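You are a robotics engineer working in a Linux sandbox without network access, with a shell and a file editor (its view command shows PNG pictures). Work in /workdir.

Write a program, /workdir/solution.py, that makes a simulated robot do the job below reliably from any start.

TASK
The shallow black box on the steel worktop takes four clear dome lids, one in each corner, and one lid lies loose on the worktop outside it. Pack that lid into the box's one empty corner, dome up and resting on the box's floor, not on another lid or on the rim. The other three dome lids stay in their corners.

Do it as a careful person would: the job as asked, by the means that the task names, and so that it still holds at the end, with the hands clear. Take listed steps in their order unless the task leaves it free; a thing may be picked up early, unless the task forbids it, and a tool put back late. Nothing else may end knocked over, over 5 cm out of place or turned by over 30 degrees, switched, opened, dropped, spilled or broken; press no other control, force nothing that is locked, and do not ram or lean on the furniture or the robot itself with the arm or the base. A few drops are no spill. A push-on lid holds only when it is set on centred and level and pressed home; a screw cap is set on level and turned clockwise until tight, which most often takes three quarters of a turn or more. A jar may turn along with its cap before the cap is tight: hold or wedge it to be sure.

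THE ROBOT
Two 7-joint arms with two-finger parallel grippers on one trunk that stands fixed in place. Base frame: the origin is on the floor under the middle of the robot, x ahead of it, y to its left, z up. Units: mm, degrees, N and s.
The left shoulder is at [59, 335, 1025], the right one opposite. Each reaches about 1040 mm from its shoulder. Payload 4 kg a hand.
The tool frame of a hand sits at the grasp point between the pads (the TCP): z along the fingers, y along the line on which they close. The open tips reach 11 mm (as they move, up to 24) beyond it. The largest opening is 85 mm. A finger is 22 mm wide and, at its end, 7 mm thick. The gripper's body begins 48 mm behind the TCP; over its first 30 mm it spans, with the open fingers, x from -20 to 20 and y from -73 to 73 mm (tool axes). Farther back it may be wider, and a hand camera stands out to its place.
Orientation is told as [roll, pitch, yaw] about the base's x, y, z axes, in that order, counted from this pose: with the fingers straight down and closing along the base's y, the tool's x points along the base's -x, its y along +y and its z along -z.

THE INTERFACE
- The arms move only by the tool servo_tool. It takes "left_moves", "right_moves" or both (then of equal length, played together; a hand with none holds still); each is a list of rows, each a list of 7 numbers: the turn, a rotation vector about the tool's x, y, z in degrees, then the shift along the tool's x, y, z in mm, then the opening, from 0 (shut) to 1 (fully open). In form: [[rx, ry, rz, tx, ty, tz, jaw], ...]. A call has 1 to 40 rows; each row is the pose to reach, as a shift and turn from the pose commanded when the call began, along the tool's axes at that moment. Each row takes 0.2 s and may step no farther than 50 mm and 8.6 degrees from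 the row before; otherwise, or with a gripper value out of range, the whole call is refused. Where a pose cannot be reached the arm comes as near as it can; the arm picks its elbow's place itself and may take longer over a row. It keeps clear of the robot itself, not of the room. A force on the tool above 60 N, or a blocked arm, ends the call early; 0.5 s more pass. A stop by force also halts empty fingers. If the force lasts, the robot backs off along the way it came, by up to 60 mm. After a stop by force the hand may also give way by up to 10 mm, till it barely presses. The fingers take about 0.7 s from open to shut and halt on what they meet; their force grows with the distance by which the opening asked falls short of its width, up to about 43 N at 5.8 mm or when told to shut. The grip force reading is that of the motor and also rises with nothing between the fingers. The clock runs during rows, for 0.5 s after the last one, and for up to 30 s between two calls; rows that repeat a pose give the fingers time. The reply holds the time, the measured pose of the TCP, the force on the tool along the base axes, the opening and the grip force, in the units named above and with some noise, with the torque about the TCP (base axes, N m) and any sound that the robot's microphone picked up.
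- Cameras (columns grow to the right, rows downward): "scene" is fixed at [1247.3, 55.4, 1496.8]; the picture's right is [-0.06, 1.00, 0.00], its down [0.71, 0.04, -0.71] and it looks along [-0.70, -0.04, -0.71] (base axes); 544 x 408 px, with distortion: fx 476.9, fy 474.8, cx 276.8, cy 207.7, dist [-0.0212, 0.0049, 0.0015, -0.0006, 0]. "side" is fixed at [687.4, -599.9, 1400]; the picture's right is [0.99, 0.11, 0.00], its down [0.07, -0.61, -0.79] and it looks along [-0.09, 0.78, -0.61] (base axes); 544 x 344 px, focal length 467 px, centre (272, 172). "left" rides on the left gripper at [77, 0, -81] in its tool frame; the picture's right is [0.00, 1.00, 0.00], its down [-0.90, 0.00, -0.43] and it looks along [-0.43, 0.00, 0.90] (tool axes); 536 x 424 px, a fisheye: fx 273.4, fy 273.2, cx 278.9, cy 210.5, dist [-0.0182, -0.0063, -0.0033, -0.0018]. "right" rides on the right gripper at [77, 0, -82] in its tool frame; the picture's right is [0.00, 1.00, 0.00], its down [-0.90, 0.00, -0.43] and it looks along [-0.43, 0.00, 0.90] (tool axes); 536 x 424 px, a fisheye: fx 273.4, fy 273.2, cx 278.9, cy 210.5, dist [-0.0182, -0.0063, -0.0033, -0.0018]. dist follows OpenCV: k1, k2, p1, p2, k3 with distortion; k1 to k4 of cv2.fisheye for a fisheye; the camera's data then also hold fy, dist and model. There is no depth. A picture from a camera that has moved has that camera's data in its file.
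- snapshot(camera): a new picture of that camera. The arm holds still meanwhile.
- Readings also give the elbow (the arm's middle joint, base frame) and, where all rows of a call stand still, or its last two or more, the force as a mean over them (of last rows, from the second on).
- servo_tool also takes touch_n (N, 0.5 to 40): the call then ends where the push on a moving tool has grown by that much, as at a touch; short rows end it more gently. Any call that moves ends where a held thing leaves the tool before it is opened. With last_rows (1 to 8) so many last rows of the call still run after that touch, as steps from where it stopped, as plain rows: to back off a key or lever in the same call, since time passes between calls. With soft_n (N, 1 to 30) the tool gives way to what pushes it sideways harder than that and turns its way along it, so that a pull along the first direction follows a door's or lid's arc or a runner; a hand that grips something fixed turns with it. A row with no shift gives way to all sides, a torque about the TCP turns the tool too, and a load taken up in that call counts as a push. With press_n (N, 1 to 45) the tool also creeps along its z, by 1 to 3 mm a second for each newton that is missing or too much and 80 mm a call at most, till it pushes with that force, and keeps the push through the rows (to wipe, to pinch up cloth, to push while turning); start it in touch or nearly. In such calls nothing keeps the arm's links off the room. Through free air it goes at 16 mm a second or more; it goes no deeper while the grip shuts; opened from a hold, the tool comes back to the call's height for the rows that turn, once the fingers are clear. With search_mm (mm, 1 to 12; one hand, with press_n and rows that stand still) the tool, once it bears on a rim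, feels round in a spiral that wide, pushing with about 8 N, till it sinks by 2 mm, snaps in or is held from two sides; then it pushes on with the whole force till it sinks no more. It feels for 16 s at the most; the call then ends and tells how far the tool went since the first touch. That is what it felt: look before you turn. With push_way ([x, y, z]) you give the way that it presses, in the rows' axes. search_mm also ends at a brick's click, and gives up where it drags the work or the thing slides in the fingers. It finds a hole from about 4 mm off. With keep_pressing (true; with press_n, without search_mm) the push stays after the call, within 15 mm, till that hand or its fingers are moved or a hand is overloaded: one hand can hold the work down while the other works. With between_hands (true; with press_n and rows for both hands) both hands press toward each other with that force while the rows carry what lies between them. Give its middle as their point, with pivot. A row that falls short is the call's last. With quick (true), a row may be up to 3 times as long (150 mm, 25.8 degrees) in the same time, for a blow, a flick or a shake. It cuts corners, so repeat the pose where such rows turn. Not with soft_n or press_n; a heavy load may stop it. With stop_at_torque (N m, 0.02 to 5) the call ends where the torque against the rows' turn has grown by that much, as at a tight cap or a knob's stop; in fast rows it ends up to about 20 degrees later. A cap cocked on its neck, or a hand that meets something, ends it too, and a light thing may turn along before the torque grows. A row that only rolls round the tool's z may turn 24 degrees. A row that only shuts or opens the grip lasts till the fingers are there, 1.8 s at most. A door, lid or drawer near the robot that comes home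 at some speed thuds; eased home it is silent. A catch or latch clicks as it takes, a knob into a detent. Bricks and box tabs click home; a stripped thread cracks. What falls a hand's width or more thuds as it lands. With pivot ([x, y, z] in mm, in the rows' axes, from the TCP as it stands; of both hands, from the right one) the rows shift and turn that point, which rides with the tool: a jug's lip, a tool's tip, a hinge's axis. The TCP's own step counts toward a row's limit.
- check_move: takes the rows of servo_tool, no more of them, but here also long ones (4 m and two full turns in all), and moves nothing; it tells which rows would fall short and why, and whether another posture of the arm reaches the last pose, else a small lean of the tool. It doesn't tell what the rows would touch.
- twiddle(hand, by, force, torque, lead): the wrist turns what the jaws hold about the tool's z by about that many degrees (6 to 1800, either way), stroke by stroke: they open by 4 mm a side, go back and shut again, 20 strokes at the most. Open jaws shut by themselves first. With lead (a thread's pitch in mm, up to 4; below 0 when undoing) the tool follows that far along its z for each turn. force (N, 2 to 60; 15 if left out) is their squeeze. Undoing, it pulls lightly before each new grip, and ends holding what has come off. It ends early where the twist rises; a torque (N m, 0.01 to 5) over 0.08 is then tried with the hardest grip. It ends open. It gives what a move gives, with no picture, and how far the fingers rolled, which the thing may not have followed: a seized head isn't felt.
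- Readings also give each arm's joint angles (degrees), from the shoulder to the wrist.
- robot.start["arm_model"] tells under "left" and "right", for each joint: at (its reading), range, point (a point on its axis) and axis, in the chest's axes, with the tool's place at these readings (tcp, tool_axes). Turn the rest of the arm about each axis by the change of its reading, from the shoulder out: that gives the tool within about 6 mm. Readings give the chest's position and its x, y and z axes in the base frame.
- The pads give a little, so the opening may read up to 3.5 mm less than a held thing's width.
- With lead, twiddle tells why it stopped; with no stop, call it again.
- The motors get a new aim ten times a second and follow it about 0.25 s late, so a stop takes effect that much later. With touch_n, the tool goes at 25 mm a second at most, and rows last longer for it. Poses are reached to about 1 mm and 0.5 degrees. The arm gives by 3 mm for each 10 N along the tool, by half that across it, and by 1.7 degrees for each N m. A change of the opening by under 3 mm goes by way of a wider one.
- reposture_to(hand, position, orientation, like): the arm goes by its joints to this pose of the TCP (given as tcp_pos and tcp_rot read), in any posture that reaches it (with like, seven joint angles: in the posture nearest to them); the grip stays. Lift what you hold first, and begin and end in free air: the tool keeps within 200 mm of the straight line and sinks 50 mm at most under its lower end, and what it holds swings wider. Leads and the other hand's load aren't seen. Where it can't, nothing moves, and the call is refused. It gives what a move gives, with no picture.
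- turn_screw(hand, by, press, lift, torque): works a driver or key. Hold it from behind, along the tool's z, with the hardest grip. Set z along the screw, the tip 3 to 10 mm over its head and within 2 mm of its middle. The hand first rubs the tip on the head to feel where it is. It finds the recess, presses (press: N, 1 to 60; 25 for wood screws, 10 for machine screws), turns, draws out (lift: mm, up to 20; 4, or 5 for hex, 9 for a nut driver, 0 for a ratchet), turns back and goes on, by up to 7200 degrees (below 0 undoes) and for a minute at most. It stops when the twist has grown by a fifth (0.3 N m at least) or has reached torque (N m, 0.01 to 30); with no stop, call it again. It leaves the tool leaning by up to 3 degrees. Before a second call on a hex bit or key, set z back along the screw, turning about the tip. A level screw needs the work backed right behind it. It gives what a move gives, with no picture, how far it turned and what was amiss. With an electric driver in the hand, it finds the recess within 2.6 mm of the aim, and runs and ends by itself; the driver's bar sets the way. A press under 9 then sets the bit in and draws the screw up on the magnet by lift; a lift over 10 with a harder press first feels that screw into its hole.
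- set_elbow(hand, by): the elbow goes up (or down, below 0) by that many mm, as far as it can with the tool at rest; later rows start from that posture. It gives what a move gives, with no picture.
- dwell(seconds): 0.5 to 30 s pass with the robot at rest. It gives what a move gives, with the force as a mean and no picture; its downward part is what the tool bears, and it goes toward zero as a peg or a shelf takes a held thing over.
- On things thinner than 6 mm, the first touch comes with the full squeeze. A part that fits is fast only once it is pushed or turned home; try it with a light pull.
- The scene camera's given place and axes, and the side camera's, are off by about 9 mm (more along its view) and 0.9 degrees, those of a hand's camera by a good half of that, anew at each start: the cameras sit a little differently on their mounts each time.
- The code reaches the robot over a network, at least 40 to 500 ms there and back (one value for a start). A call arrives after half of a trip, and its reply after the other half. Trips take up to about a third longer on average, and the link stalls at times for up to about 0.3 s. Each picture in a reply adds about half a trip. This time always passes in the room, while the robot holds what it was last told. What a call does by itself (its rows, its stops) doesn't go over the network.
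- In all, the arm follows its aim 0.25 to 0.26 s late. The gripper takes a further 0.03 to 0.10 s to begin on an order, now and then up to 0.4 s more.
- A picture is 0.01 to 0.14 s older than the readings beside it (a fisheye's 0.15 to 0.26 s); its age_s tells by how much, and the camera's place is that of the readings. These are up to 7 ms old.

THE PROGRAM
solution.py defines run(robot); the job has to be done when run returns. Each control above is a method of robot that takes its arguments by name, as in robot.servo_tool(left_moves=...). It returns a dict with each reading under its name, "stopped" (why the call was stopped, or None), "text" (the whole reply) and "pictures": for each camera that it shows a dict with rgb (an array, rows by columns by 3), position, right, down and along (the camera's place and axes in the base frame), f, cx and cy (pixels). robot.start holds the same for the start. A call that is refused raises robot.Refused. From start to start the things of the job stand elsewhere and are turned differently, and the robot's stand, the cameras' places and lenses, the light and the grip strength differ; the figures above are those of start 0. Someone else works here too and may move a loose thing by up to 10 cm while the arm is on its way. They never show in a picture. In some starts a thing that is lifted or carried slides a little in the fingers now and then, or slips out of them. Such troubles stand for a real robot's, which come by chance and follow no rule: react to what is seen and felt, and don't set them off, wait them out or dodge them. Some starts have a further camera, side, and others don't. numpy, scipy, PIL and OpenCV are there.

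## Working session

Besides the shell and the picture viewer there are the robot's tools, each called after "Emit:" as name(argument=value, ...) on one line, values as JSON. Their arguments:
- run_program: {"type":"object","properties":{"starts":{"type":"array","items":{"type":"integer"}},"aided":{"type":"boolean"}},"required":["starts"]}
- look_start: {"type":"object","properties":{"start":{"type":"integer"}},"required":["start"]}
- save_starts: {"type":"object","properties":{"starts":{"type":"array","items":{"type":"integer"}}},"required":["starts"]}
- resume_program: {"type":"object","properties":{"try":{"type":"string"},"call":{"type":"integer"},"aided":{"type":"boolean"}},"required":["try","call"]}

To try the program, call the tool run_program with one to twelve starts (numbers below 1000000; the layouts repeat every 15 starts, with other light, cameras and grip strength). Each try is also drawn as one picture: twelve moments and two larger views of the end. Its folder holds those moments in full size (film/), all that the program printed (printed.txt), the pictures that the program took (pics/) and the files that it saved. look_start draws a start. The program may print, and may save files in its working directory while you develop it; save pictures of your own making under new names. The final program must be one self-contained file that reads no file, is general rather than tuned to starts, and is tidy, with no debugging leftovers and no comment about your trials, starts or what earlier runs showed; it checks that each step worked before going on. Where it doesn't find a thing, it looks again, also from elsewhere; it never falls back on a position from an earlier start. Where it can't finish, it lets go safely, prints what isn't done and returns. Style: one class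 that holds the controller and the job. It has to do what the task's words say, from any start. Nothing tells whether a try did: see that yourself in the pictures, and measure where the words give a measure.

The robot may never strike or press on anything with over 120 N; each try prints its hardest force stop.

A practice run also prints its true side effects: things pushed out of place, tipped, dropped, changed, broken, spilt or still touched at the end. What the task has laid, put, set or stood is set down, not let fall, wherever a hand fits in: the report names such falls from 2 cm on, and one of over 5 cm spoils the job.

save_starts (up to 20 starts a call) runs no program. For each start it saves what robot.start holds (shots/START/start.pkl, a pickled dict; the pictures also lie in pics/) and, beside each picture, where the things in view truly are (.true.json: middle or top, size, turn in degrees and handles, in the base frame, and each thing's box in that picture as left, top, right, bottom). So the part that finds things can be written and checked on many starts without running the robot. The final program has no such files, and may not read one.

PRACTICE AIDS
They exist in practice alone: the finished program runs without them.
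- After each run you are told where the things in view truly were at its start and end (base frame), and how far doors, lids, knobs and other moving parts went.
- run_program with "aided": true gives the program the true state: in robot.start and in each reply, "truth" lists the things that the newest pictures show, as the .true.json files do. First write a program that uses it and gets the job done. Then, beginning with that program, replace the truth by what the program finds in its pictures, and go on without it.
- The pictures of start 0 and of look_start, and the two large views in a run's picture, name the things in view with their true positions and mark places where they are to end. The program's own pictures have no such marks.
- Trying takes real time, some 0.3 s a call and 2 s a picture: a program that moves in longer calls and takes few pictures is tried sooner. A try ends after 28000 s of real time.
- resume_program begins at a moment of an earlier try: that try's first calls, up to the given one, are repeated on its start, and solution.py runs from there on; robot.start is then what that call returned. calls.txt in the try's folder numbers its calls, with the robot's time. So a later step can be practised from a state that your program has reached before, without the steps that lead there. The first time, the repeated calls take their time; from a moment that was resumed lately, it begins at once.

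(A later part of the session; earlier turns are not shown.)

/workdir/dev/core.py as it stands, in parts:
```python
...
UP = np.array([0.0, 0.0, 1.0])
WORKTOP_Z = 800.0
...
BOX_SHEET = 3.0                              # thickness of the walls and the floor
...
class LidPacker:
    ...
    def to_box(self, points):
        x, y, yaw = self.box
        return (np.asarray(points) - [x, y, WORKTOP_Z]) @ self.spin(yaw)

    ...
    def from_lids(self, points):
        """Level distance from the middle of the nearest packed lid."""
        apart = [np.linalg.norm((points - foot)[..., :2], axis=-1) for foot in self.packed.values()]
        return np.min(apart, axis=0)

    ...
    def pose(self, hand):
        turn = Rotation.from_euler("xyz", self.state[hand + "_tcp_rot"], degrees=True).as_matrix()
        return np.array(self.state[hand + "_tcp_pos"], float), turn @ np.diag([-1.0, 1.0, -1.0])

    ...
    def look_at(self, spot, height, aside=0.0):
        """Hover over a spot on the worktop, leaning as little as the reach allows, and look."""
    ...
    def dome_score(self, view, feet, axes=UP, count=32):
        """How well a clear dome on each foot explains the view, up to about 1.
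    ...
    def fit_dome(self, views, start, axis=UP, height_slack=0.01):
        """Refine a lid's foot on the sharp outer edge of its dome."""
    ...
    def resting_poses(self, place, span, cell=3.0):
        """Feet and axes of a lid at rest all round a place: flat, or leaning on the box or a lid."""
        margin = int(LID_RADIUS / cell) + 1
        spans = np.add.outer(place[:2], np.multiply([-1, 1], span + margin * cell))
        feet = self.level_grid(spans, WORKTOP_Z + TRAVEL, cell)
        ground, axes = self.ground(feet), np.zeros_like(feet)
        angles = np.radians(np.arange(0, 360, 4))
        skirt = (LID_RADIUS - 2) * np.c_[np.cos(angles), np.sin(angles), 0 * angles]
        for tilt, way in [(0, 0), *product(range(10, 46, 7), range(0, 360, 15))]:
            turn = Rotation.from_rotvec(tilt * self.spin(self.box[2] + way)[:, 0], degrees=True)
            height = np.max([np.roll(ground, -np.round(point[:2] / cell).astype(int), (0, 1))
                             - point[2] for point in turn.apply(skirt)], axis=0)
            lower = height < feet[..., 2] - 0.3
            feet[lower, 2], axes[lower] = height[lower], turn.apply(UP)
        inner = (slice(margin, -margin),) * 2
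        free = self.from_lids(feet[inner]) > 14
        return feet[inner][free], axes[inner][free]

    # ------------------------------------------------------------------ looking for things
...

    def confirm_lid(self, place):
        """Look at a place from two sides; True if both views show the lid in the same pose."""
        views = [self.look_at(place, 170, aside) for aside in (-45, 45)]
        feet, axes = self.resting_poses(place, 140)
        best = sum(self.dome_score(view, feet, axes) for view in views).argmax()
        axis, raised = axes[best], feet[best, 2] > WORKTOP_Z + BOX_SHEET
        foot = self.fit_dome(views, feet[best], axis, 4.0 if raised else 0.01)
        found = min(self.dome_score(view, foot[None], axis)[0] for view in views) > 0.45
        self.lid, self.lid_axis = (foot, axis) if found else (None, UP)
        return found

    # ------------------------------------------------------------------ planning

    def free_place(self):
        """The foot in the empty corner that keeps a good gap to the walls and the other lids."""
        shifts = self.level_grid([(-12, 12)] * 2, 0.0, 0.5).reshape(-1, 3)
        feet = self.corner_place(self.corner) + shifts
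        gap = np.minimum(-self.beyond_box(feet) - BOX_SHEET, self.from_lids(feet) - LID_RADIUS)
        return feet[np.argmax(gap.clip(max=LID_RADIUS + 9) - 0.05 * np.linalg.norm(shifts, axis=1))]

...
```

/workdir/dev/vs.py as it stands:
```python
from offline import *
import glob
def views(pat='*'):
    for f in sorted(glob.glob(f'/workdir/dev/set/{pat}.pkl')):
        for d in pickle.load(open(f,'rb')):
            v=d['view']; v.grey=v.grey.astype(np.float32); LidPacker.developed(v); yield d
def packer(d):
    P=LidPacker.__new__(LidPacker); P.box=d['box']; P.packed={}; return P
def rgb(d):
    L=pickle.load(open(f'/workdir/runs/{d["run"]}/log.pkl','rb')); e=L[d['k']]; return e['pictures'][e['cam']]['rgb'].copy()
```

```bash
cd /workdir/dev && cat harness.py && cat q8.py && cat x_stage.py && cat offline.py && cat q8.txt | head -150
```

```text
# ---- practice harness
import pickle
_LOG=[]; _F=open('trace.txt','w')
def _p(*a): print(*a,file=_F,flush=True)
np.set_printoptions(precision=1,suppress=True,linewidth=200)
class _Spy:
    def __init__(s,r): s.r=r; s.start=r.start; s.Refused=r.Refused; s.last=dict(r.start); s.n=0; _LOG.append(dict(cam=None,**r.start))
    def __getattr__(s,name):
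        def call(**k):
            out=getattr(s.r,name)(**k); s.n+=1; s.last={**s.last,**out}
            if name=='snapshot':
                _LOG.append(dict(cam=k['camera'],call=s.n,**s.last))
                T=[(t['centre'],t['tilt'],t['foot_top_z'][0]) for t in out.get('truth',[]) if t['name']=='dome lid']
                _p(f'  #{s.n} snap',k['camera'],f'pic{len(_LOG)-1}',[t for t in T if t[0] not in s.__dict__.setdefault('packed',[])])
                s.packed+=[t[0] for t in T if t[2]==803 and out.get('time',0)<12]
            else:
                for h in HANDS:
                    if h+'_moves' in k: _p(f'  #{s.n} t{out["time"]}',h,len(k[h+'_moves']),out[h+'_tcp_pos'],out[h+'_tcp_rot'],'op',out[h+'_opening'],out[h+'_finger_force'],'F',out[h+'_ft_force'],(out['stopped'] or '')[:110],[l for l in out['text'].split('\n') if 'sound' in l or 'heard' in l] or '')
            return out
        return call
def _wrap(name,show):
    if not hasattr(LidPacker,name): return
    f=getattr(LidPacker,name)
    def g(self,*a,**k):
        try: r=f(self,*a,**k)
        except Setback as e: _p(name,'SETBACK',e); raise
        _p(name,show(self,r)); return r
    setattr(LidPacker,name,g)
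_wrap('follow_box',lambda s,r:s.box)
_wrap('view_box_from_above',lambda s,r:(r,s.box,{c:s.to_box(f) for c,f in s.packed.items()}))
_wrap('confirm_lid',lambda s,r:(s.lid,(s.lid_axis*100).round()))
_wrap('plan_way',lambda s,r:[s.to_box(p) for p in r])
_wrap('plan_grip',lambda s,r:r)
_wrap('hover_over_lid',lambda s,r:s.lid)
_wrap('pick_up',lambda s,r:s.grip)
_wrap('look_into_corner',lambda s,r:(s.grip.offset,s.to_box(s.held_foot()),s.to_box(s.free_place())))
_wrap('lower_onto',lambda s,r:(r,s.held_foot()))
_wrap('work_round',lambda s,r:r)
def run(robot):
    try: LidPacker(_Spy(robot)).run()
    finally: pickle.dump(_LOG,open('log.pkl','wb'))
from vs import *
from multiprocessing import Pool
import os
def one(fn):
    V=list(views(fn)); out=[]; packed=None
    for i,d in enumerate(V):
        P=packer(d); v=d['view']
        if d['op']>84.5 and d['tcp'][2]>1000 and np.linalg.norm(v.position[:2]-d['box'][:2])<70:
            b,a=P.spot_box(v); P.box=b; box=b
            F=[P.dome_near(v,P.corner_place(c),22,-9) for c in range(4)]
            odd=[(P.to_box(t['centre']).round(),t['tilt']) for t in d['lids'] if t['tilt']>5]
            if odd: out.append(f"{d['run']} {d['k']} top {[(round(P.dome_score(v,f[None])[0],2),round(P.beyond_box(f))) for f in F]} {odd}".replace('np.float64',''))
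            packed={c:f for c in range(4) if (f:=P.packed_lid(v,c)) is not None}
        if i and d['op']>84.5 and packed and abs(d['tcp'][2]-970)<4 and abs(V[i-1]['tcp'][2]-970)<4 and 80<np.linalg.norm(d['tcp']-V[i-1]['tcp'])<100 and d['k']==V[i-1]['k']+1:
            P.box=box; P.packed=packed; vs=[V[i-1]['view'],v]; place=(vs[0].position+vs[1].position)/2
            feet,axes=P.resting_poses(place,140); best=sum(P.dome_score(w,feet,axes) for w in vs).argmax()
            axis,raised=axes[best],feet[best,2]>803; foot=P.fit_dome(vs,feet[best],axis,4.0 if raised else .01)
            sc=[P.dome_score(w,foot[None],axis)[0] for w in vs]
            t=min(d['lids'],key=lambda t:np.linalg.norm(t['centre']-foot-22*axis),default=None)
            out.append(f"{d['run']} {d['k']} pair {np.round(sc,2).tolist()} near_packed {P.from_lids(foot):.0f} tilt {np.degrees(np.arccos(axis[2])):.0f} "+(f"true {t['tilt']} err {foot+22*axis-t['centre']}" if t else ''))
    return out
if __name__=='__main__':
    with Pool(2) as p:
        for o in p.imap(one,[f[:-4] for f in sorted(os.listdir('set')) if f>='019']): print('\n'.join(o))

# ---- staged drop: the fingers are opened at a chosen distance from the box's outline
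_over=LidPacker.carry_over
def _o(self,place):
    at=STAGE[int(np.argmin([np.linalg.norm(np.subtract(b,self.box[:2])) for b in BOXES]))]
    first=self.held_foot(); line=np.linspace(first,place,200); past=self.beyond_box(line)<at
    if not past.any(): return _over(self,place)
    LidPacker.carry_over=_over
    _over(self,line[past.argmax()]); hand=self.grip.hand; c=self.to_box(self.held_foot())
    self.set_opening(hand,85); self.set_opening(hand,85)
    T=[t for t in self.robot.r.snapshot(camera=hand)['truth'] if t['name']=='dome lid']
    t=max(T,key=lambda t:min(np.linalg.norm(np.array(t['centre'])-f-22*UP) for f in self.packed.values()))
    print('staged',at,'at',c.round(),'corner',CORNERS[self.corner],'->',self.to_box(t['centre']).round(),t['tilt'])
    self.lid,self.grip=self.held_foot(),None
    raise Setback('staged')
LidPacker.carry_over=_o
BOXES=[(802,164),(852,292),(773,253),(808,373),(792,77),(901,291),(903,309),(866,116),(823,-28),(888,62),(829,334),(837,239),(832,321),(830,290),(871,220)]
from data import *
import importlib, core, time, sys
from core import *
np.set_printoptions(precision=1,suppress=True,linewidth=190)
class Fake:
    def __init__(s,L): s.start=L[0]
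    def snapshot(s,camera): return s.e
def replay(L):
    r=Fake(L); P=LidPacker(r)
    def look(k):
        r.e=L[k]; P.state={**P.state,**L[k]}; return P.look(L[k]['cam'])
    return P,look
019_start1 5 pair [1.01, 1.03] near_packed 561 tilt 0 true 0 err [-0.2  0.1  0. ]
019_start1 10 pair [0.93, 1.02] near_packed 242 tilt 0 true 0 err [0.1 0.5 0. ]
019_start13 5 pair [0.98, 1.01] near_packed 314 tilt 0 true 0 err [0.  0.2 0. ]
019_start13 11 pair [0.77, 0.85] near_packed 75 tilt 24 true 0 err [ 6.3 -0.9  0.4]
019_start2 5 pair [0.96, 1.0] near_packed 338 tilt 0 true 0 err [2.8 0.4 0. ]
019_start2 12 pair [0.88, 0.89] near_packed 104 tilt 0 true 0 err [ 1.7 -0.6 -0. ]
019_start9 5 pair [0.96, 0.96] near_packed 359 tilt 0 true 0 err [ 1.2 -0.8  0. ]
020_start0 5 pair [0.87, 0.95] near_packed 239 tilt 0 true 0 err [1.5 1.3 0. ]
020_start0 12 pair [0.91, 0.93] near_packed 162 tilt 0 true 0 err [0.8 1.4 0. ]
020_start0 19 pair [0.66, 0.64] near_packed 121 tilt 31 true 34 err [ 1.  -0.9  3. ]
020_start0 25 pair [0.91, 0.95] near_packed 167 tilt 0 true 0 err [1.3 1.4 0. ]
020_start1 5 pair [1.02, 1.03] near_packed 561 tilt 0 true 0 err [-0.2 -0.2  0. ]
020_start1 10 pair [0.94, 1.02] near_packed 243 tilt 0 true 0 err [0.5 0.3 0. ]
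020_start1 16 pair [1.19, 0.97] near_packed 5 tilt 24 true 0 err [ -8.  -10.5   6.6]
020_start1 24 pair [0.44, 0.41] near_packed 814 tilt 0 true 180 err [  -7.  -696.5    0. ]
020_start1 30 pair [1.16, 1.11] near_packed 5 tilt 24 true 0 err [-6.4  8.   5.4]
020_start11 5 pair [0.9, 0.96] near_packed 187 tilt 0 true 0 err [ 1.1 -0.4  0. ]
020_start11 12 pair [0.45, 0.66] near_packed 19 tilt 24 true 31 err [-0.7 -0.8  2.8]
020_start11 22 pair [0.65, 0.81] near_packed 19 tilt 31 true 31 err [ 2.2 -2.5  1.5]
020_start11 23 top [((0.06), -32), ((1.15), -54), ((0.8), -54), ((0.95), -55)] [(array([-29., -40.,  43.]), 31)]
020_start11 31 pair [0.5, 0.44] near_packed 769 tilt 0 true 0 err [  40.9 -768.8   -3. ]
020_start11 35 pair [0.59, 0.78] near_packed 19 tilt 31 true 31 err [ 1.7 -0.4  1.5]
020_start11 44 pair [0.45, 0.43] near_packed 768 tilt 0 true 0 err [  40.5 -768.1   -3. ]
020_start13 5 pair [0.99, 1.03] near_packed 314 tilt 0 true 0 err [ 0.5  1.2 -0. ]
020_start13 12 pair [0.92, 0.98] near_packed 124 tilt 0 true 0 err [ 2.1 -0.1  0. ]
020_start13 17 top [((0.03), -64), ((1.18), -54), ((0.75), -54), ((0.89), -54)] [(array([-20., -46.,  43.]), 33)]
020_start13 19 pair [0.56, 0.61] near_packed 25 tilt 31 true 33 err [ 0.7 -0.4  0.8]
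020_start14 5 pair [1.01, 1.01] near_packed 481 tilt 0 true 0 err [ 1.9 -0.3  0. ]
020_start14 11 pair [0.98, 0.99] near_packed 221 tilt 0 true 0 err [2.4 0.5 0. ]
020_start14 16 top [((0.11), -36), ((1.13), -55), ((0.95), -53), ((0.84), -50)] [(array([32., 11., 25.]), 180)]
020_start14 18 pair [0.48, 0.49] near_packed 74 tilt 24 true 180 err [-9.7  3.9 26.4]
020_start14 26 pair [0.46, 0.44] near_packed 749 tilt 0 true 0 err [  16.6 -756.2   -3. ]
020_start14 30 pair [1.1, 1.13] near_packed 5 tilt 24 true 0 err [-8.3  5.5  6.1]
020_start14 31 top [((0.1), -35), ((1.14), -55), ((1.0), -53), ((0.84), -50)] [(array([32., 12., 25.]), 180)]
020_start14 58 pair [0.44, 0.37] near_packed 749 tilt 0 true 180 err [ -33.  -838.1   -3. ]
020_start2 5 pair [1.02, 1.04] near_packed 337 tilt 0 true 0 err [3.  0.6 0. ]
020_start2 10 top [((0.05), -68), ((1.14), -55), ((1.17), -54), ((1.01), -54)] [(array([  -6., -148.,   39.]), 29)]
020_start2 12 pair [0.59, 0.71] near_packed 99 tilt 31 true 29 err [-0.7 -1.   3.8]
020_start2 17 pair [0.93, 1.0] near_packed 118 tilt 0 true 0 err [ 1.4 -0.1 -0. ]
020_start2 25 pair [0.97, 0.4] near_packed 8 tilt 24 true 0 err [-13.4  -9.9  13.1]
020_start2 33 pair [0.41, 0.27] near_packed 787 tilt 0 true 180 err [  31.1 -609.5    0. ]
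020_start2 37 pair [0.4, 0.08] near_packed 35 tilt 10 true 0 err [ -8.2 -44.   45.6]
020_start2 39 pair [1.21, 1.08] near_packed 9 tilt 24 true 0 err [ 2.7 10.9  2.6]
020_start2 40 top [((0.05), -32), ((1.13), -55), ((1.16), -54), ((1.0), -54)] [(array([ -37., -235.,   22.]), 180)]
020_start3 5 pair [0.97, 0.93] near_packed 324 tilt 0 true 0 err [1.6 0.7 0. ]
020_start3 13 pair [0.73, 0.77] near_packed 154 tilt 0 true 0 err [ 1.7 -1.1  0. ]
020_start4 5 pair [1.02, 1.03] near_packed 252 tilt 0 true 0 err [0.3 0.1 0. ]
020_start4 13 pair [0.89, 0.38] near_packed 11 tilt 24 true 0 err [-12.3 -14.   12.1]
020_start4 23 pair [0.41, 0.73] near_packed 67 tilt 24 true 180 err [ 4.5 -8.8 25. ]
020_start5 5 pair [1.03, 1.05] near_packed 444 tilt 0 true 0 err [0.7 0.8 0. ]
020_start5 10 pair [1.01, 1.01] near_packed 168 tilt 0 true 0 err [ 0.2 -0.1  0. ]
020_start5 17 pair [0.99, 1.01] near_packed 154 tilt 0 true 0 err [0.3 0.4 0. ]
020_start5 24 pair [0.85, 0.89] near_packed 117 tilt 31 true 31 err [0.1 1.1 0.5]
020_start7 5 pair [0.99, 0.99] near_packed 236 tilt 0 true 0 err [1.3 0.5 0. ]
020_start7 12 pair [0.71, 0.84] near_packed 85 tilt 24 true 28 err [0.3 0.1 0.4]
020_start8 5 pair [1.01, 1.03] near_packed 223 tilt 0 true 0 err [ 0.6 -0.9  0. ]
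020_start8 12 pair [0.91, 0.36] near_packed 10 tilt 31 true 0 err [-16.6 -14.5  11.1]
020_start8 22 pair [1.14, 1.0] near_packed 3 tilt 24 true 0 err [-6.9 -9.9  3.9]
020_start8 23 top [((0.96), -55), ((1.1), -54), ((0.12), -32), ((1.02), -55)] [(array([ -76., -223.,   22.]), 180)]
020_start8 31 pair [0.42, 0.4] near_packed 517 tilt 0 true 180 err [  57.4 -326.8    0. ]
020_start8 35 pair [0.4, 0.45] near_packed 517 tilt 0 true 180 err [  57.4 -326.5    0. ]
020_start8 46 pair [1.12, 0.86] near_packed 0 tilt 24 true 0 err [-5.4 -7.9  1. ]
020_start8 53 pair [1.05, 1.06] near_packed 98 tilt 0 true 0 err [ 0.7 -0.4  0. ]
```

```bash
cd /workdir && sed -n 1000,1040p dev/core.py; cat dev/vs.py dev/data.py dev/mkset.py; ls runs | tail -30
```

```text
    def withdraw(self):
        """Set down a lid that is still held, and take the hands away."""
        if self.grip is not None:
            self.lower_onto(WORKTOP_Z)
            self.let_go()
        self.free_hands()
        for hand in HANDS:
            self.rise(hand, 150)
        self.go({hand: self.rest_pose(hand) for hand in HANDS}, within=30)

    def attempt(self, step):
        """What a step returns, or None after a setback."""
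        try:
            return step()
        except (Setback, self.robot.Refused) as setback:
            print("Setback:", setback)
            self.setbacks += not isinstance(setback, Slip)
            return None

    def run(self):
        self.turn_cameras_up()
        for _ in range(MAX_ROUNDS):
            done = self.attempt(self.work_round)
            if done or self.setbacks >= MAX_SETBACKS:
                break
        self.attempt(self.withdraw)
        print("Done: four lids stand in the box." if done
              else "Not done: the lid is not packed into its corner.")


def run(robot):
    LidPacker(robot).run()
from offline import *
import glob
def views(pat='*'):
    for f in sorted(glob.glob(f'/workdir/dev/set/{pat}.pkl')):
        for d in pickle.load(open(f,'rb')):
            v=d['view']; v.grey=v.grey.astype(np.float32); LidPacker.developed(v); yield d
def packer(d):
    P=LidPacker.__new__(LidPacker); P.box=d['box']; P.packed={}; return P
def rgb(d):
    L=pickle.load(open(f'/workdir/runs/{d["run"]}/log.pkl','rb')); e=L[d['k']]; return e['pictures'][e['cam']]['rgb'].copy()
import pickle,glob,numpy as np,cv2,re
def logs(pat='runs/00[56]_start*/log.pkl'):
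    out=[]
    for f in sorted(glob.glob('/workdir/'+pat),key=lambda f:int(re.search(r'start(\d+)',f).group(1))):
        out.append((int(re.search(r'start(\d+)',f).group(1)),pickle.load(open(f,'rb'))))
    return out
def sheet(ims,name,cols=4,scale=1):
    H=max(i.shape[0] for i in ims);W=max(i.shape[1] for i in ims)
    rows=-(-len(ims)//cols); S=np.zeros((rows*H,cols*W,3),np.uint8)
    for k,i in enumerate(ims):
        if i.ndim==2: i=np.dstack([i]*3)
        S[k//cols*H:k//cols*H+i.shape[0],k%cols*W:k%cols*W+i.shape[1]]=i
    if scale!=1: S=cv2.resize(S,None,fx=scale,fy=scale,interpolation=cv2.INTER_AREA)
    cv2.imwrite('/workdir/viz/'+name,S[:,:,::-1])
from scipy.spatial.transform import Rotation as Rot
R0=np.diag([-1.,1.,-1.])
def tool(e,h):
    return np.array(e[h+'_tcp_pos'],float), Rot.from_euler('xyz',e[h+'_tcp_rot'],degrees=True).as_matrix()@R0
def proj(p,X,pos=None,A=None):
    pos=p['position'] if pos is None else pos
    A=np.array([p['right'],p['down'],p['along']]) if A is None else A
    c=(np.asarray(X)-pos)@A.T
    r=np.hypot(c[...,0],c[...,1])+1e-9; th=np.arctan2(r,c[...,2]); k=p['dist']
    d=th*(1+k[0]*th**2+k[1]*th**4+k[2]*th**6+k[3]*th**8)/r
    return np.stack([p['cx']+p['f']*d*c[...,0],p['cy']+p['fy']*d*c[...,1]],-1)
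from offline import *
import glob,os
from multiprocessing import Pool
def one(f):
    name=f.split('/')[-2]; out=f'/workdir/dev/set/{name}.pkl'
    if os.path.exists(out): return
    L=pickle.load(open(f,'rb'))
    if 'truth' not in L[0]: return
    P,look=replay(L); V=[]; box=None; seen=set()
    for k in range(1,len(L)):
        e=L[k]; h=e['cam']; P.jaw[h]=1.0 if e[h+'_opening']>84.5 else .8
        key=(h,)+tuple(np.round(np.array(e[h+'_tcp_pos'])/8))
        if key in seen or k>60: continue
        seen.add(key)
        v=look(k)
        for t in L[0]['truth']*(box is None)+e['truth']:
            if t['name']=='lid caddy': box=np.array([*t['centre'][:2],t['yaw']])
        v.grey=v.grey.astype(np.float16); v.shade=None; v.grain=None
        V.append(dict(run=name,k=k,view=v,box=box,lids=[t for t in e['truth'] if t['name']=='dome lid'],op=e[h+'_opening'],tcp=np.array(e[h+'_tcp_pos'])))
    pickle.dump(V,open(out,'wb'))
if __name__=='__main__':
    os.makedirs('set',exist_ok=True)
    with Pool(2) as p: p.map(one,[f for f in sorted(glob.glob('/workdir/runs/*/log.pkl')) if f.split('/')[-2][:3]>='005' and f.split('/')[-2][:3] not in('018','010','011','012','013','014')],1)
016_start13
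016_start14
016_start2
016_start8
017_start12
017_start13
017_start14
017_start2
017_start3
017_start5
017_start7
018_start1
018_start13
018_start2
018_start9
019_start1
019_start13
019_start2
019_start9
020_start0
020_start1
020_start11
020_start13
020_start14
020_start2
020_start3
020_start4
020_start5
020_start7
020_start8
```

```bash
cd /workdir/dev && python - <<'EOF'
s=open('core.py').read()
old=s[s.index("    def confirm_lid(self, place):"):s.index("    # ------------------------------------------------------------------ planning")]
new='''    def lid_in_views(self, views, place):
        """Foot and axis of the loose lid that all these views show near a place, or None and up."""
        feet, axes = self.resting_poses(place, 140)
        scores = sum(self.dome_score(view, feet, axes) for view in views)
        apart = self.from_lids(feet)
        for least in (30, 16):               # clear of the packed lids, or else half over one
            best = np.where(apart > least, scores, -np.inf).argmax()
            axis, raised = axes[best], feet[best, 2] > WORKTOP_Z + BOX_SHEET
            foot = self.fit_dome(views, feet[best], axis, 4.0 if raised else 0.01)
            score = min(self.dome_score(view, foot[None], axis)[0] for view in views)
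            if score > 0.5 and self.from_lids(foot) > 16:
                return foot, axis
        return None, UP

    def confirm_lid(self, place):
        """Look at a place from two sides; True if both views show the lid in the same pose."""
        views = [self.look_at(place, 170, aside) for aside in (-45, 45)]
        self.lid, self.lid_axis = self.lid_in_views(views, place)
        return self.lid is not None

'''
s=s.replace(old,new)
s=s.replace('''        inner = (slice(margin, -margin),) * 2
        free = self.from_lids(feet[inner]) > 14
        return feet[inner][free], axes[inner][free]
''','''        inner = (slice(margin, -margin),) * 2
        return feet[inner].reshape(-1, 3), axes[inner].reshape(-1, 3)
''')
open('core.py','w').write(s)
q=open('q8.py').read()
a=q.index("            feet,axes=P.resting_poses"); b=q.index("            sc=[P.dome_score")
q=q[:a]+'''            foot,axis=P.lid_in_views(vs,place)
            if foot is None:
                out.append(f"{d['run']} {d['k']} pair NONE {[(P.to_box(t['centre']).round(),t['tilt']) for t in d['lids'] if P.from_lids(np.array(t['centre']))>10]}"); continue
'''+q[b:]
open('q8.py','w').write(q)
EOF
time python q8.py > q8.txt; grep pair q8.txt | awk '!/tilt 0 true 0 err/ || /\[0\.[0-6]/'
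```

```text
019_start1 10 pair [0.93, 1.02] near_packed 242 tilt 0 true 0 err [0.1 0.5 0. ]
019_start13 11 pair [0.77, 0.85] near_packed 75 tilt 24 true 0 err [ 6.3 -0.9  0.4]
020_start0 19 pair [0.66, 0.64] near_packed 121 tilt 31 true 34 err [ 1.  -0.9  3. ]
020_start1 10 pair [0.94, 1.02] near_packed 243 tilt 0 true 0 err [0.5 0.3 0. ]
020_start1 16 pair NONE [(array([-179.,  -23.,   22.]), 180)]
020_start1 24 pair NONE [(array([-179.,  -23.,   22.]), 180)]
020_start1 30 pair NONE [(array([-179.,  -23.,   22.]), 180)]
020_start11 12 pair NONE [(array([-28., -40.,  43.]), 31)]
020_start11 22 pair [0.65, 0.81] near_packed 19 tilt 31 true 31 err [ 2.2 -2.5  1.5]
020_start11 31 pair NONE [(array([-29., -40.,  43.]), 31)]
020_start11 35 pair [0.59, 0.78] near_packed 19 tilt 31 true 31 err [ 1.7 -0.4  1.5]
020_start11 44 pair NONE [(array([-29., -40.,  43.]), 31)]
020_start13 19 pair [0.56, 0.62] near_packed 26 tilt 31 true 33 err [ 1.6 -0.1 -0.3]
020_start14 18 pair NONE [(array([32., 11., 25.]), 180)]
020_start14 26 pair NONE [(array([32., 11., 25.]), 180)]
020_start14 30 pair NONE [(array([32., 11., 25.]), 180)]
020_start14 58 pair NONE [(array([32., 12., 25.]), 180)]
020_start2 12 pair [0.59, 0.71] near_packed 99 tilt 31 true 29 err [-0.7 -1.   3.8]
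020_start2 25 pair NONE [(array([ -38., -228.,   22.]), 180)]
020_start2 33 pair NONE [(array([ -38., -228.,   22.]), 180)]
020_start2 37 pair NONE [(array([ -38., -228.,   22.]), 180)]
020_start2 39 pair NONE [(array([ -38., -228.,   22.]), 180)]
020_start4 5 pair [1.02, 1.03] near_packed 252 tilt 0 true 0 err [0.3 0.1 0. ]
020_start4 13 pair NONE [(array([-63., -16.,  25.]), 180)]
020_start4 23 pair NONE [(array([-63., -16.,  25.]), 180)]
020_start5 17 pair [0.99, 1.01] near_packed 154 tilt 0 true 0 err [0.3 0.4 0. ]
020_start5 24 pair [0.85, 0.89] near_packed 117 tilt 31 true 31 err [0.1 1.1 0.5]
020_start7 12 pair [0.71, 0.84] near_packed 85 tilt 24 true 28 err [0.3 0.1 0.4]
020_start8 12 pair NONE [(array([ -76., -223.,   22.]), 180)]
020_start8 22 pair NONE [(array([ -76., -223.,   22.]), 180)]
020_start8 31 pair NONE [(array([ -76., -223.,   22.]), 180)]
020_start8 35 pair NONE [(array([ -76., -223.,   22.]), 180)]
020_start8 46 pair NONE [(array([ -76., -223.,   22.]), 180)]
real	2m21.609s
user	4m14.482s
sys	0m1.763s
```

```bash
cd /workdir/dev && cp core.py core_v4.py && cat core.py harness.py > ../solution.py && python -c "import ast;ast.parse(open('../solution.py').read())"
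```

```text
(no output)
```

Emit:
run_program(starts=[0,1,2,3,4,5,6,7], aided=true)

```text
start 0: the program ran to its end; ended at 100 s after 45 calls; force stops 0; side effects: none; picture: runs/021_start0/film.png
truly, at the start (base frame, mm): dome lid middle [820.0, -122.0, 822.0], turned -117.0 degrees; lid caddy middle [802.0, 164.0, 818.0], turned 2.0 degrees; dome lid middle [745.0, 212.0, 825.0], turned 2.0 degrees; dome lid middle [855.0, 216.0, 825.0], turned 2.0 degrees; dome lid middle [859.0, 116.0, 825.0], turned 2.0 degrees
truly, at the end (base frame, mm): dome lid middle [748.0, 115.0, 825.0], turned -81.0 degrees; lid caddy middle [802.0, 164.0, 818.0], turned 2.0 degrees; dome lid middle [745.0, 212.0, 825.0], turned 2.0 degrees; coffee cup middle [761.0, -637.0, 834.0], turned -178.0 degrees
truly, parts that move: kettle switch turns from 0 (shut) to 14 (open) degrees: 0 at the start, 0 to 0 on the way, 0 at the end; kettle lid turns from 0 (shut) to 82 (open) degrees: -0 at the start, -0 to -0 on the way, -0 at the end
Setback: the lid slid in the fingers
Done: four lids stand in the box.

start 1: the program ran to its end; ended at 152 s after 64 calls; force stops 0; side effects: none; picture: runs/021_start1/film.png
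truly, at the start (base frame, mm): dome lid middle [808.0, -329.0, 822.0], turned -158.0 degrees; lid caddy middle [852.0, 292.0, 818.0], turned -102.0 degrees; dome lid middle [792.0, 249.0, 825.0], turned -102.0 degrees
truly, at the end (base frame, mm): dome lid middle [817.0, 356.0, 825.0], turned -79.0 degrees; lid caddy middle [852.0, 292.0, 818.0], turned -102.0 degrees; dome lid middle [792.0, 249.0, 825.0], turned -102.0 degrees; coffee cup middle [811.0, -587.0, 834.0], turned -178.0 degrees
truly, parts that move: kettle switch turns from 0 (shut) to 14 (open) degrees: 0 at the start, 0 to 0 on the way, 0 at the end; kettle lid turns from 0 (shut) to 82 (open) degrees: -0 at the start, -0 to -0 on the way, -0 at the end
Done: four lids stand in the box.

start 2: the program ran to its end; ended at 106 s after 49 calls; force stops 0; side effects: none; picture: runs/021_start2/film.png
truly, at the start (base frame, mm): dome lid middle [803.0, -130.0, 822.0], turned -83.0 degrees; lid caddy middle [773.0, 253.0, 818.0], turned -176.0 degrees; dome lid middle [715.0, 299.0, 825.0], turned -176.0 degrees; dome lid middle [722.0, 199.0, 825.0], turned -176.0 degrees; dome lid middle [831.0, 207.0, 825.0], turned -176.0 degrees; coffee cup middle [761.0, -587.0, 834.0], turned -178.0 degrees
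truly, at the end (base frame, mm): dome lid middle [825.0, 306.0, 825.0], turned -103.0 degrees; lid caddy middle [773.0, 253.0, 818.0], turned -176.0 degrees; dome lid middle [715.0, 299.0, 825.0], turned -176.0 degrees; dome lid middle [722.0, 199.0, 825.0], turned -176.0 degrees; coffee cup middle [761.0, -587.0, 834.0], turned -178.0 degrees; dome lid middle [831.0, 207.0, 825.0], turned -176.0 degrees
truly, parts that move: kettle switch turns from 0 (shut) to 14 (open) degrees: 0 at the start, 0 to 0 on the way, 0 at the end; kettle lid turns from 0 (shut) to 82 (open) degrees: -0 at the start, -0 to -0 on the way, -0 at the end
Setback: the lid slid in the fingers
Done: four lids stand in the box.

start 3: the program ran to its end; ended at 137 s after 62 calls; force stops 0; side effects: none; picture: runs/021_start3/film.png
truly, at the start (base frame, mm): dome lid middle [766.0, -25.0, 822.0], turned -31.0 degrees; lid caddy middle [808.0, 373.0, 818.0], turned 120.0 degrees; dome lid middle [737.0, 395.0, 825.0], turned 120.0 degrees; dome lid middle [793.0, 300.0, 825.0], turned 120.0 degrees; dome lid middle [824.0, 446.0, 825.0], turned 120.0 degrees; coffee cup middle [811.0, -537.0, 834.0], turned -178.0 degrees
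truly, at the end (base frame, mm): dome lid middle [879.0, 348.0, 825.0], turned 25.0 degrees; lid caddy middle [808.0, 373.0, 818.0], turned 120.0 degrees; dome lid middle [737.0, 395.0, 825.0], turned 120.0 degrees; dome lid middle [793.0, 300.0, 825.0], turned 120.0 degrees; dome lid middle [824.0, 446.0, 825.0], turned 120.0 degrees; coffee cup middle [811.0, -537.0, 834.0], turned -178.0 degrees
truly, parts that move: kettle switch turns from 0 (shut) to 14 (open) degrees: 0 at the start, 0 to 0 on the way, 0 at the end; kettle lid turns from 0 (shut) to 82 (open) degrees: -0 at the start, -0 to -0 on the way, -0 at the end
Setback: the lid slid in the fingers
Done: four lids stand in the box.

start 4: the program ran to its end; ended at 102 s after 40 calls; force stops 0; side effects: none; picture: runs/021_start4/film.png
truly, at the start (base frame, mm): dome lid middle [777.0, -207.0, 822.0], turned 65.0 degrees; lid caddy middle [792.0, 77.0, 818.0], turned 7.0 degrees; dome lid middle [732.0, 120.0, 825.0], turned 6.0 degrees
truly, at the end (base frame, mm): dome lid middle [744.0, 26.0, 825.0], turned 111.0 degrees; lid caddy middle [792.0, 77.0, 818.0], turned 7.0 degrees; dome lid middle [732.0, 120.0, 825.0], turned 7.0 degrees
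truly, parts that move: kettle switch turns from 0 (shut) to 14 (open) degrees: 0 at the start, 0 to 0 on the way, 0 at the end; kettle lid turns from 0 (shut) to 82 (open) degrees: -0 at the start, -0 to -0 on the way, -0 at the end
Done: four lids stand in the box.

start 5: the program ran to its end; ended at 151 s after 63 calls; force stops 0; side effects: none; picture: runs/021_start5/film.png
truly, at the start (base frame, mm): dome lid middle [853.0, -204.0, 822.0], turned 100.0 degrees; lid caddy middle [901.0, 291.0, 818.0], turned -11.0 degrees; dome lid middle [857.0, 351.0, 825.0], turned -11.0 degrees
truly, at the end (base frame, mm): dome lid middle [840.0, 256.0, 825.0], turned 159.0 degrees; lid caddy middle [901.0, 291.0, 818.0], turned -11.0 degrees; dome lid middle [857.0, 351.0, 825.0], turned -11.0 degrees; coffee cup middle [861.0, -537.0, 834.0], turned -178.0 degrees
truly, parts that move: kettle switch turns from 0 (shut) to 14 (open) degrees: 0 at the start, 0 to 0 on the way, 0 at the end; kettle lid turns from 0 (shut) to 82 (open) degrees: -0 at the start, -0 to -0 on the way, -0 at the end
Done: four lids stand in the box.

start 6: the program ran to its end; ended at 136 s after 64 calls; force stops 0; side effects: none; picture: runs/021_start6/film.png
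truly, at the start (base frame, mm): dome lid middle [829.0, -258.0, 822.0], turned -46.0 degrees; lid caddy middle [903.0, 309.0, 818.0], turned 6.0 degrees; dome lid middle [843.0, 353.0, 825.0], turned 6.0 degrees
truly, at the end (base frame, mm): dome lid middle [855.0, 256.0, 825.0], turned -56.0 degrees; lid caddy middle [903.0, 309.0, 818.0], turned 6.0 degrees; dome lid middle [843.0, 353.0, 825.0], turned 6.0 degrees
truly, parts that move: kettle switch turns from 0 (shut) to 14 (open) degrees: 0 at the start, 0 to 0 on the way, 0 at the end; kettle lid turns from 0 (shut) to 82 (open) degrees: -0 at the start, -0 to -0 on the way, -0 at the end
Done: four lids stand in the box.

start 7: the program ran to its end; ended at 427 s after 161 calls; force stops 0; side effects: lid caddy was pushed out of place; picture: runs/021_start7/film.png
truly, at the start (base frame, mm): dome lid middle [797.0, -180.0, 822.0], turned -99.0 degrees; lid caddy middle [866.0, 116.0, 818.0], turned 95.0 degrees; dome lid middle [811.0, 166.0, 825.0], turned 95.0 degrees; dome lid middle [821.0, 57.0, 825.0], turned 95.0 degrees
truly, at the end (base frame, mm): dome lid middle [920.0, 143.0, 841.0], turned -140.0 degrees; lid caddy middle [868.0, 202.0, 818.0], turned 103.0 degrees; dome lid middle [808.0, 242.0, 825.0], turned 103.0 degrees
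truly, parts that move: kettle switch turns from 0 (shut) to 14 (open) degrees: 0 at the start, 0 to 0 on the way, 0 at the end; kettle lid turns from 0 (shut) to 82 (open) degrees: -0 at the start, -0 to -0 on the way, -0 at the end
Setback: the lid has been moved out of this hand's reach
Setback: the lid slid in the fingers
Setback: the lid slipped out of the fingers
Setback: the lid slipped out of the fingers
Setback: the lid slipped out of the fingers
Setback: the lid slid in the fingers
Setback: the lid slid in the fingers
Setback: the place for the lid is out of this hand's reach
Setback: the place for the lid is out of this hand's reach
Setback: the place for the lid is out of this hand's reach
Setback: the place for the lid is out of this hand's reach
Setback: the place for the lid is out of this hand's reach
Not done: the lid is not packed into its corner.
```

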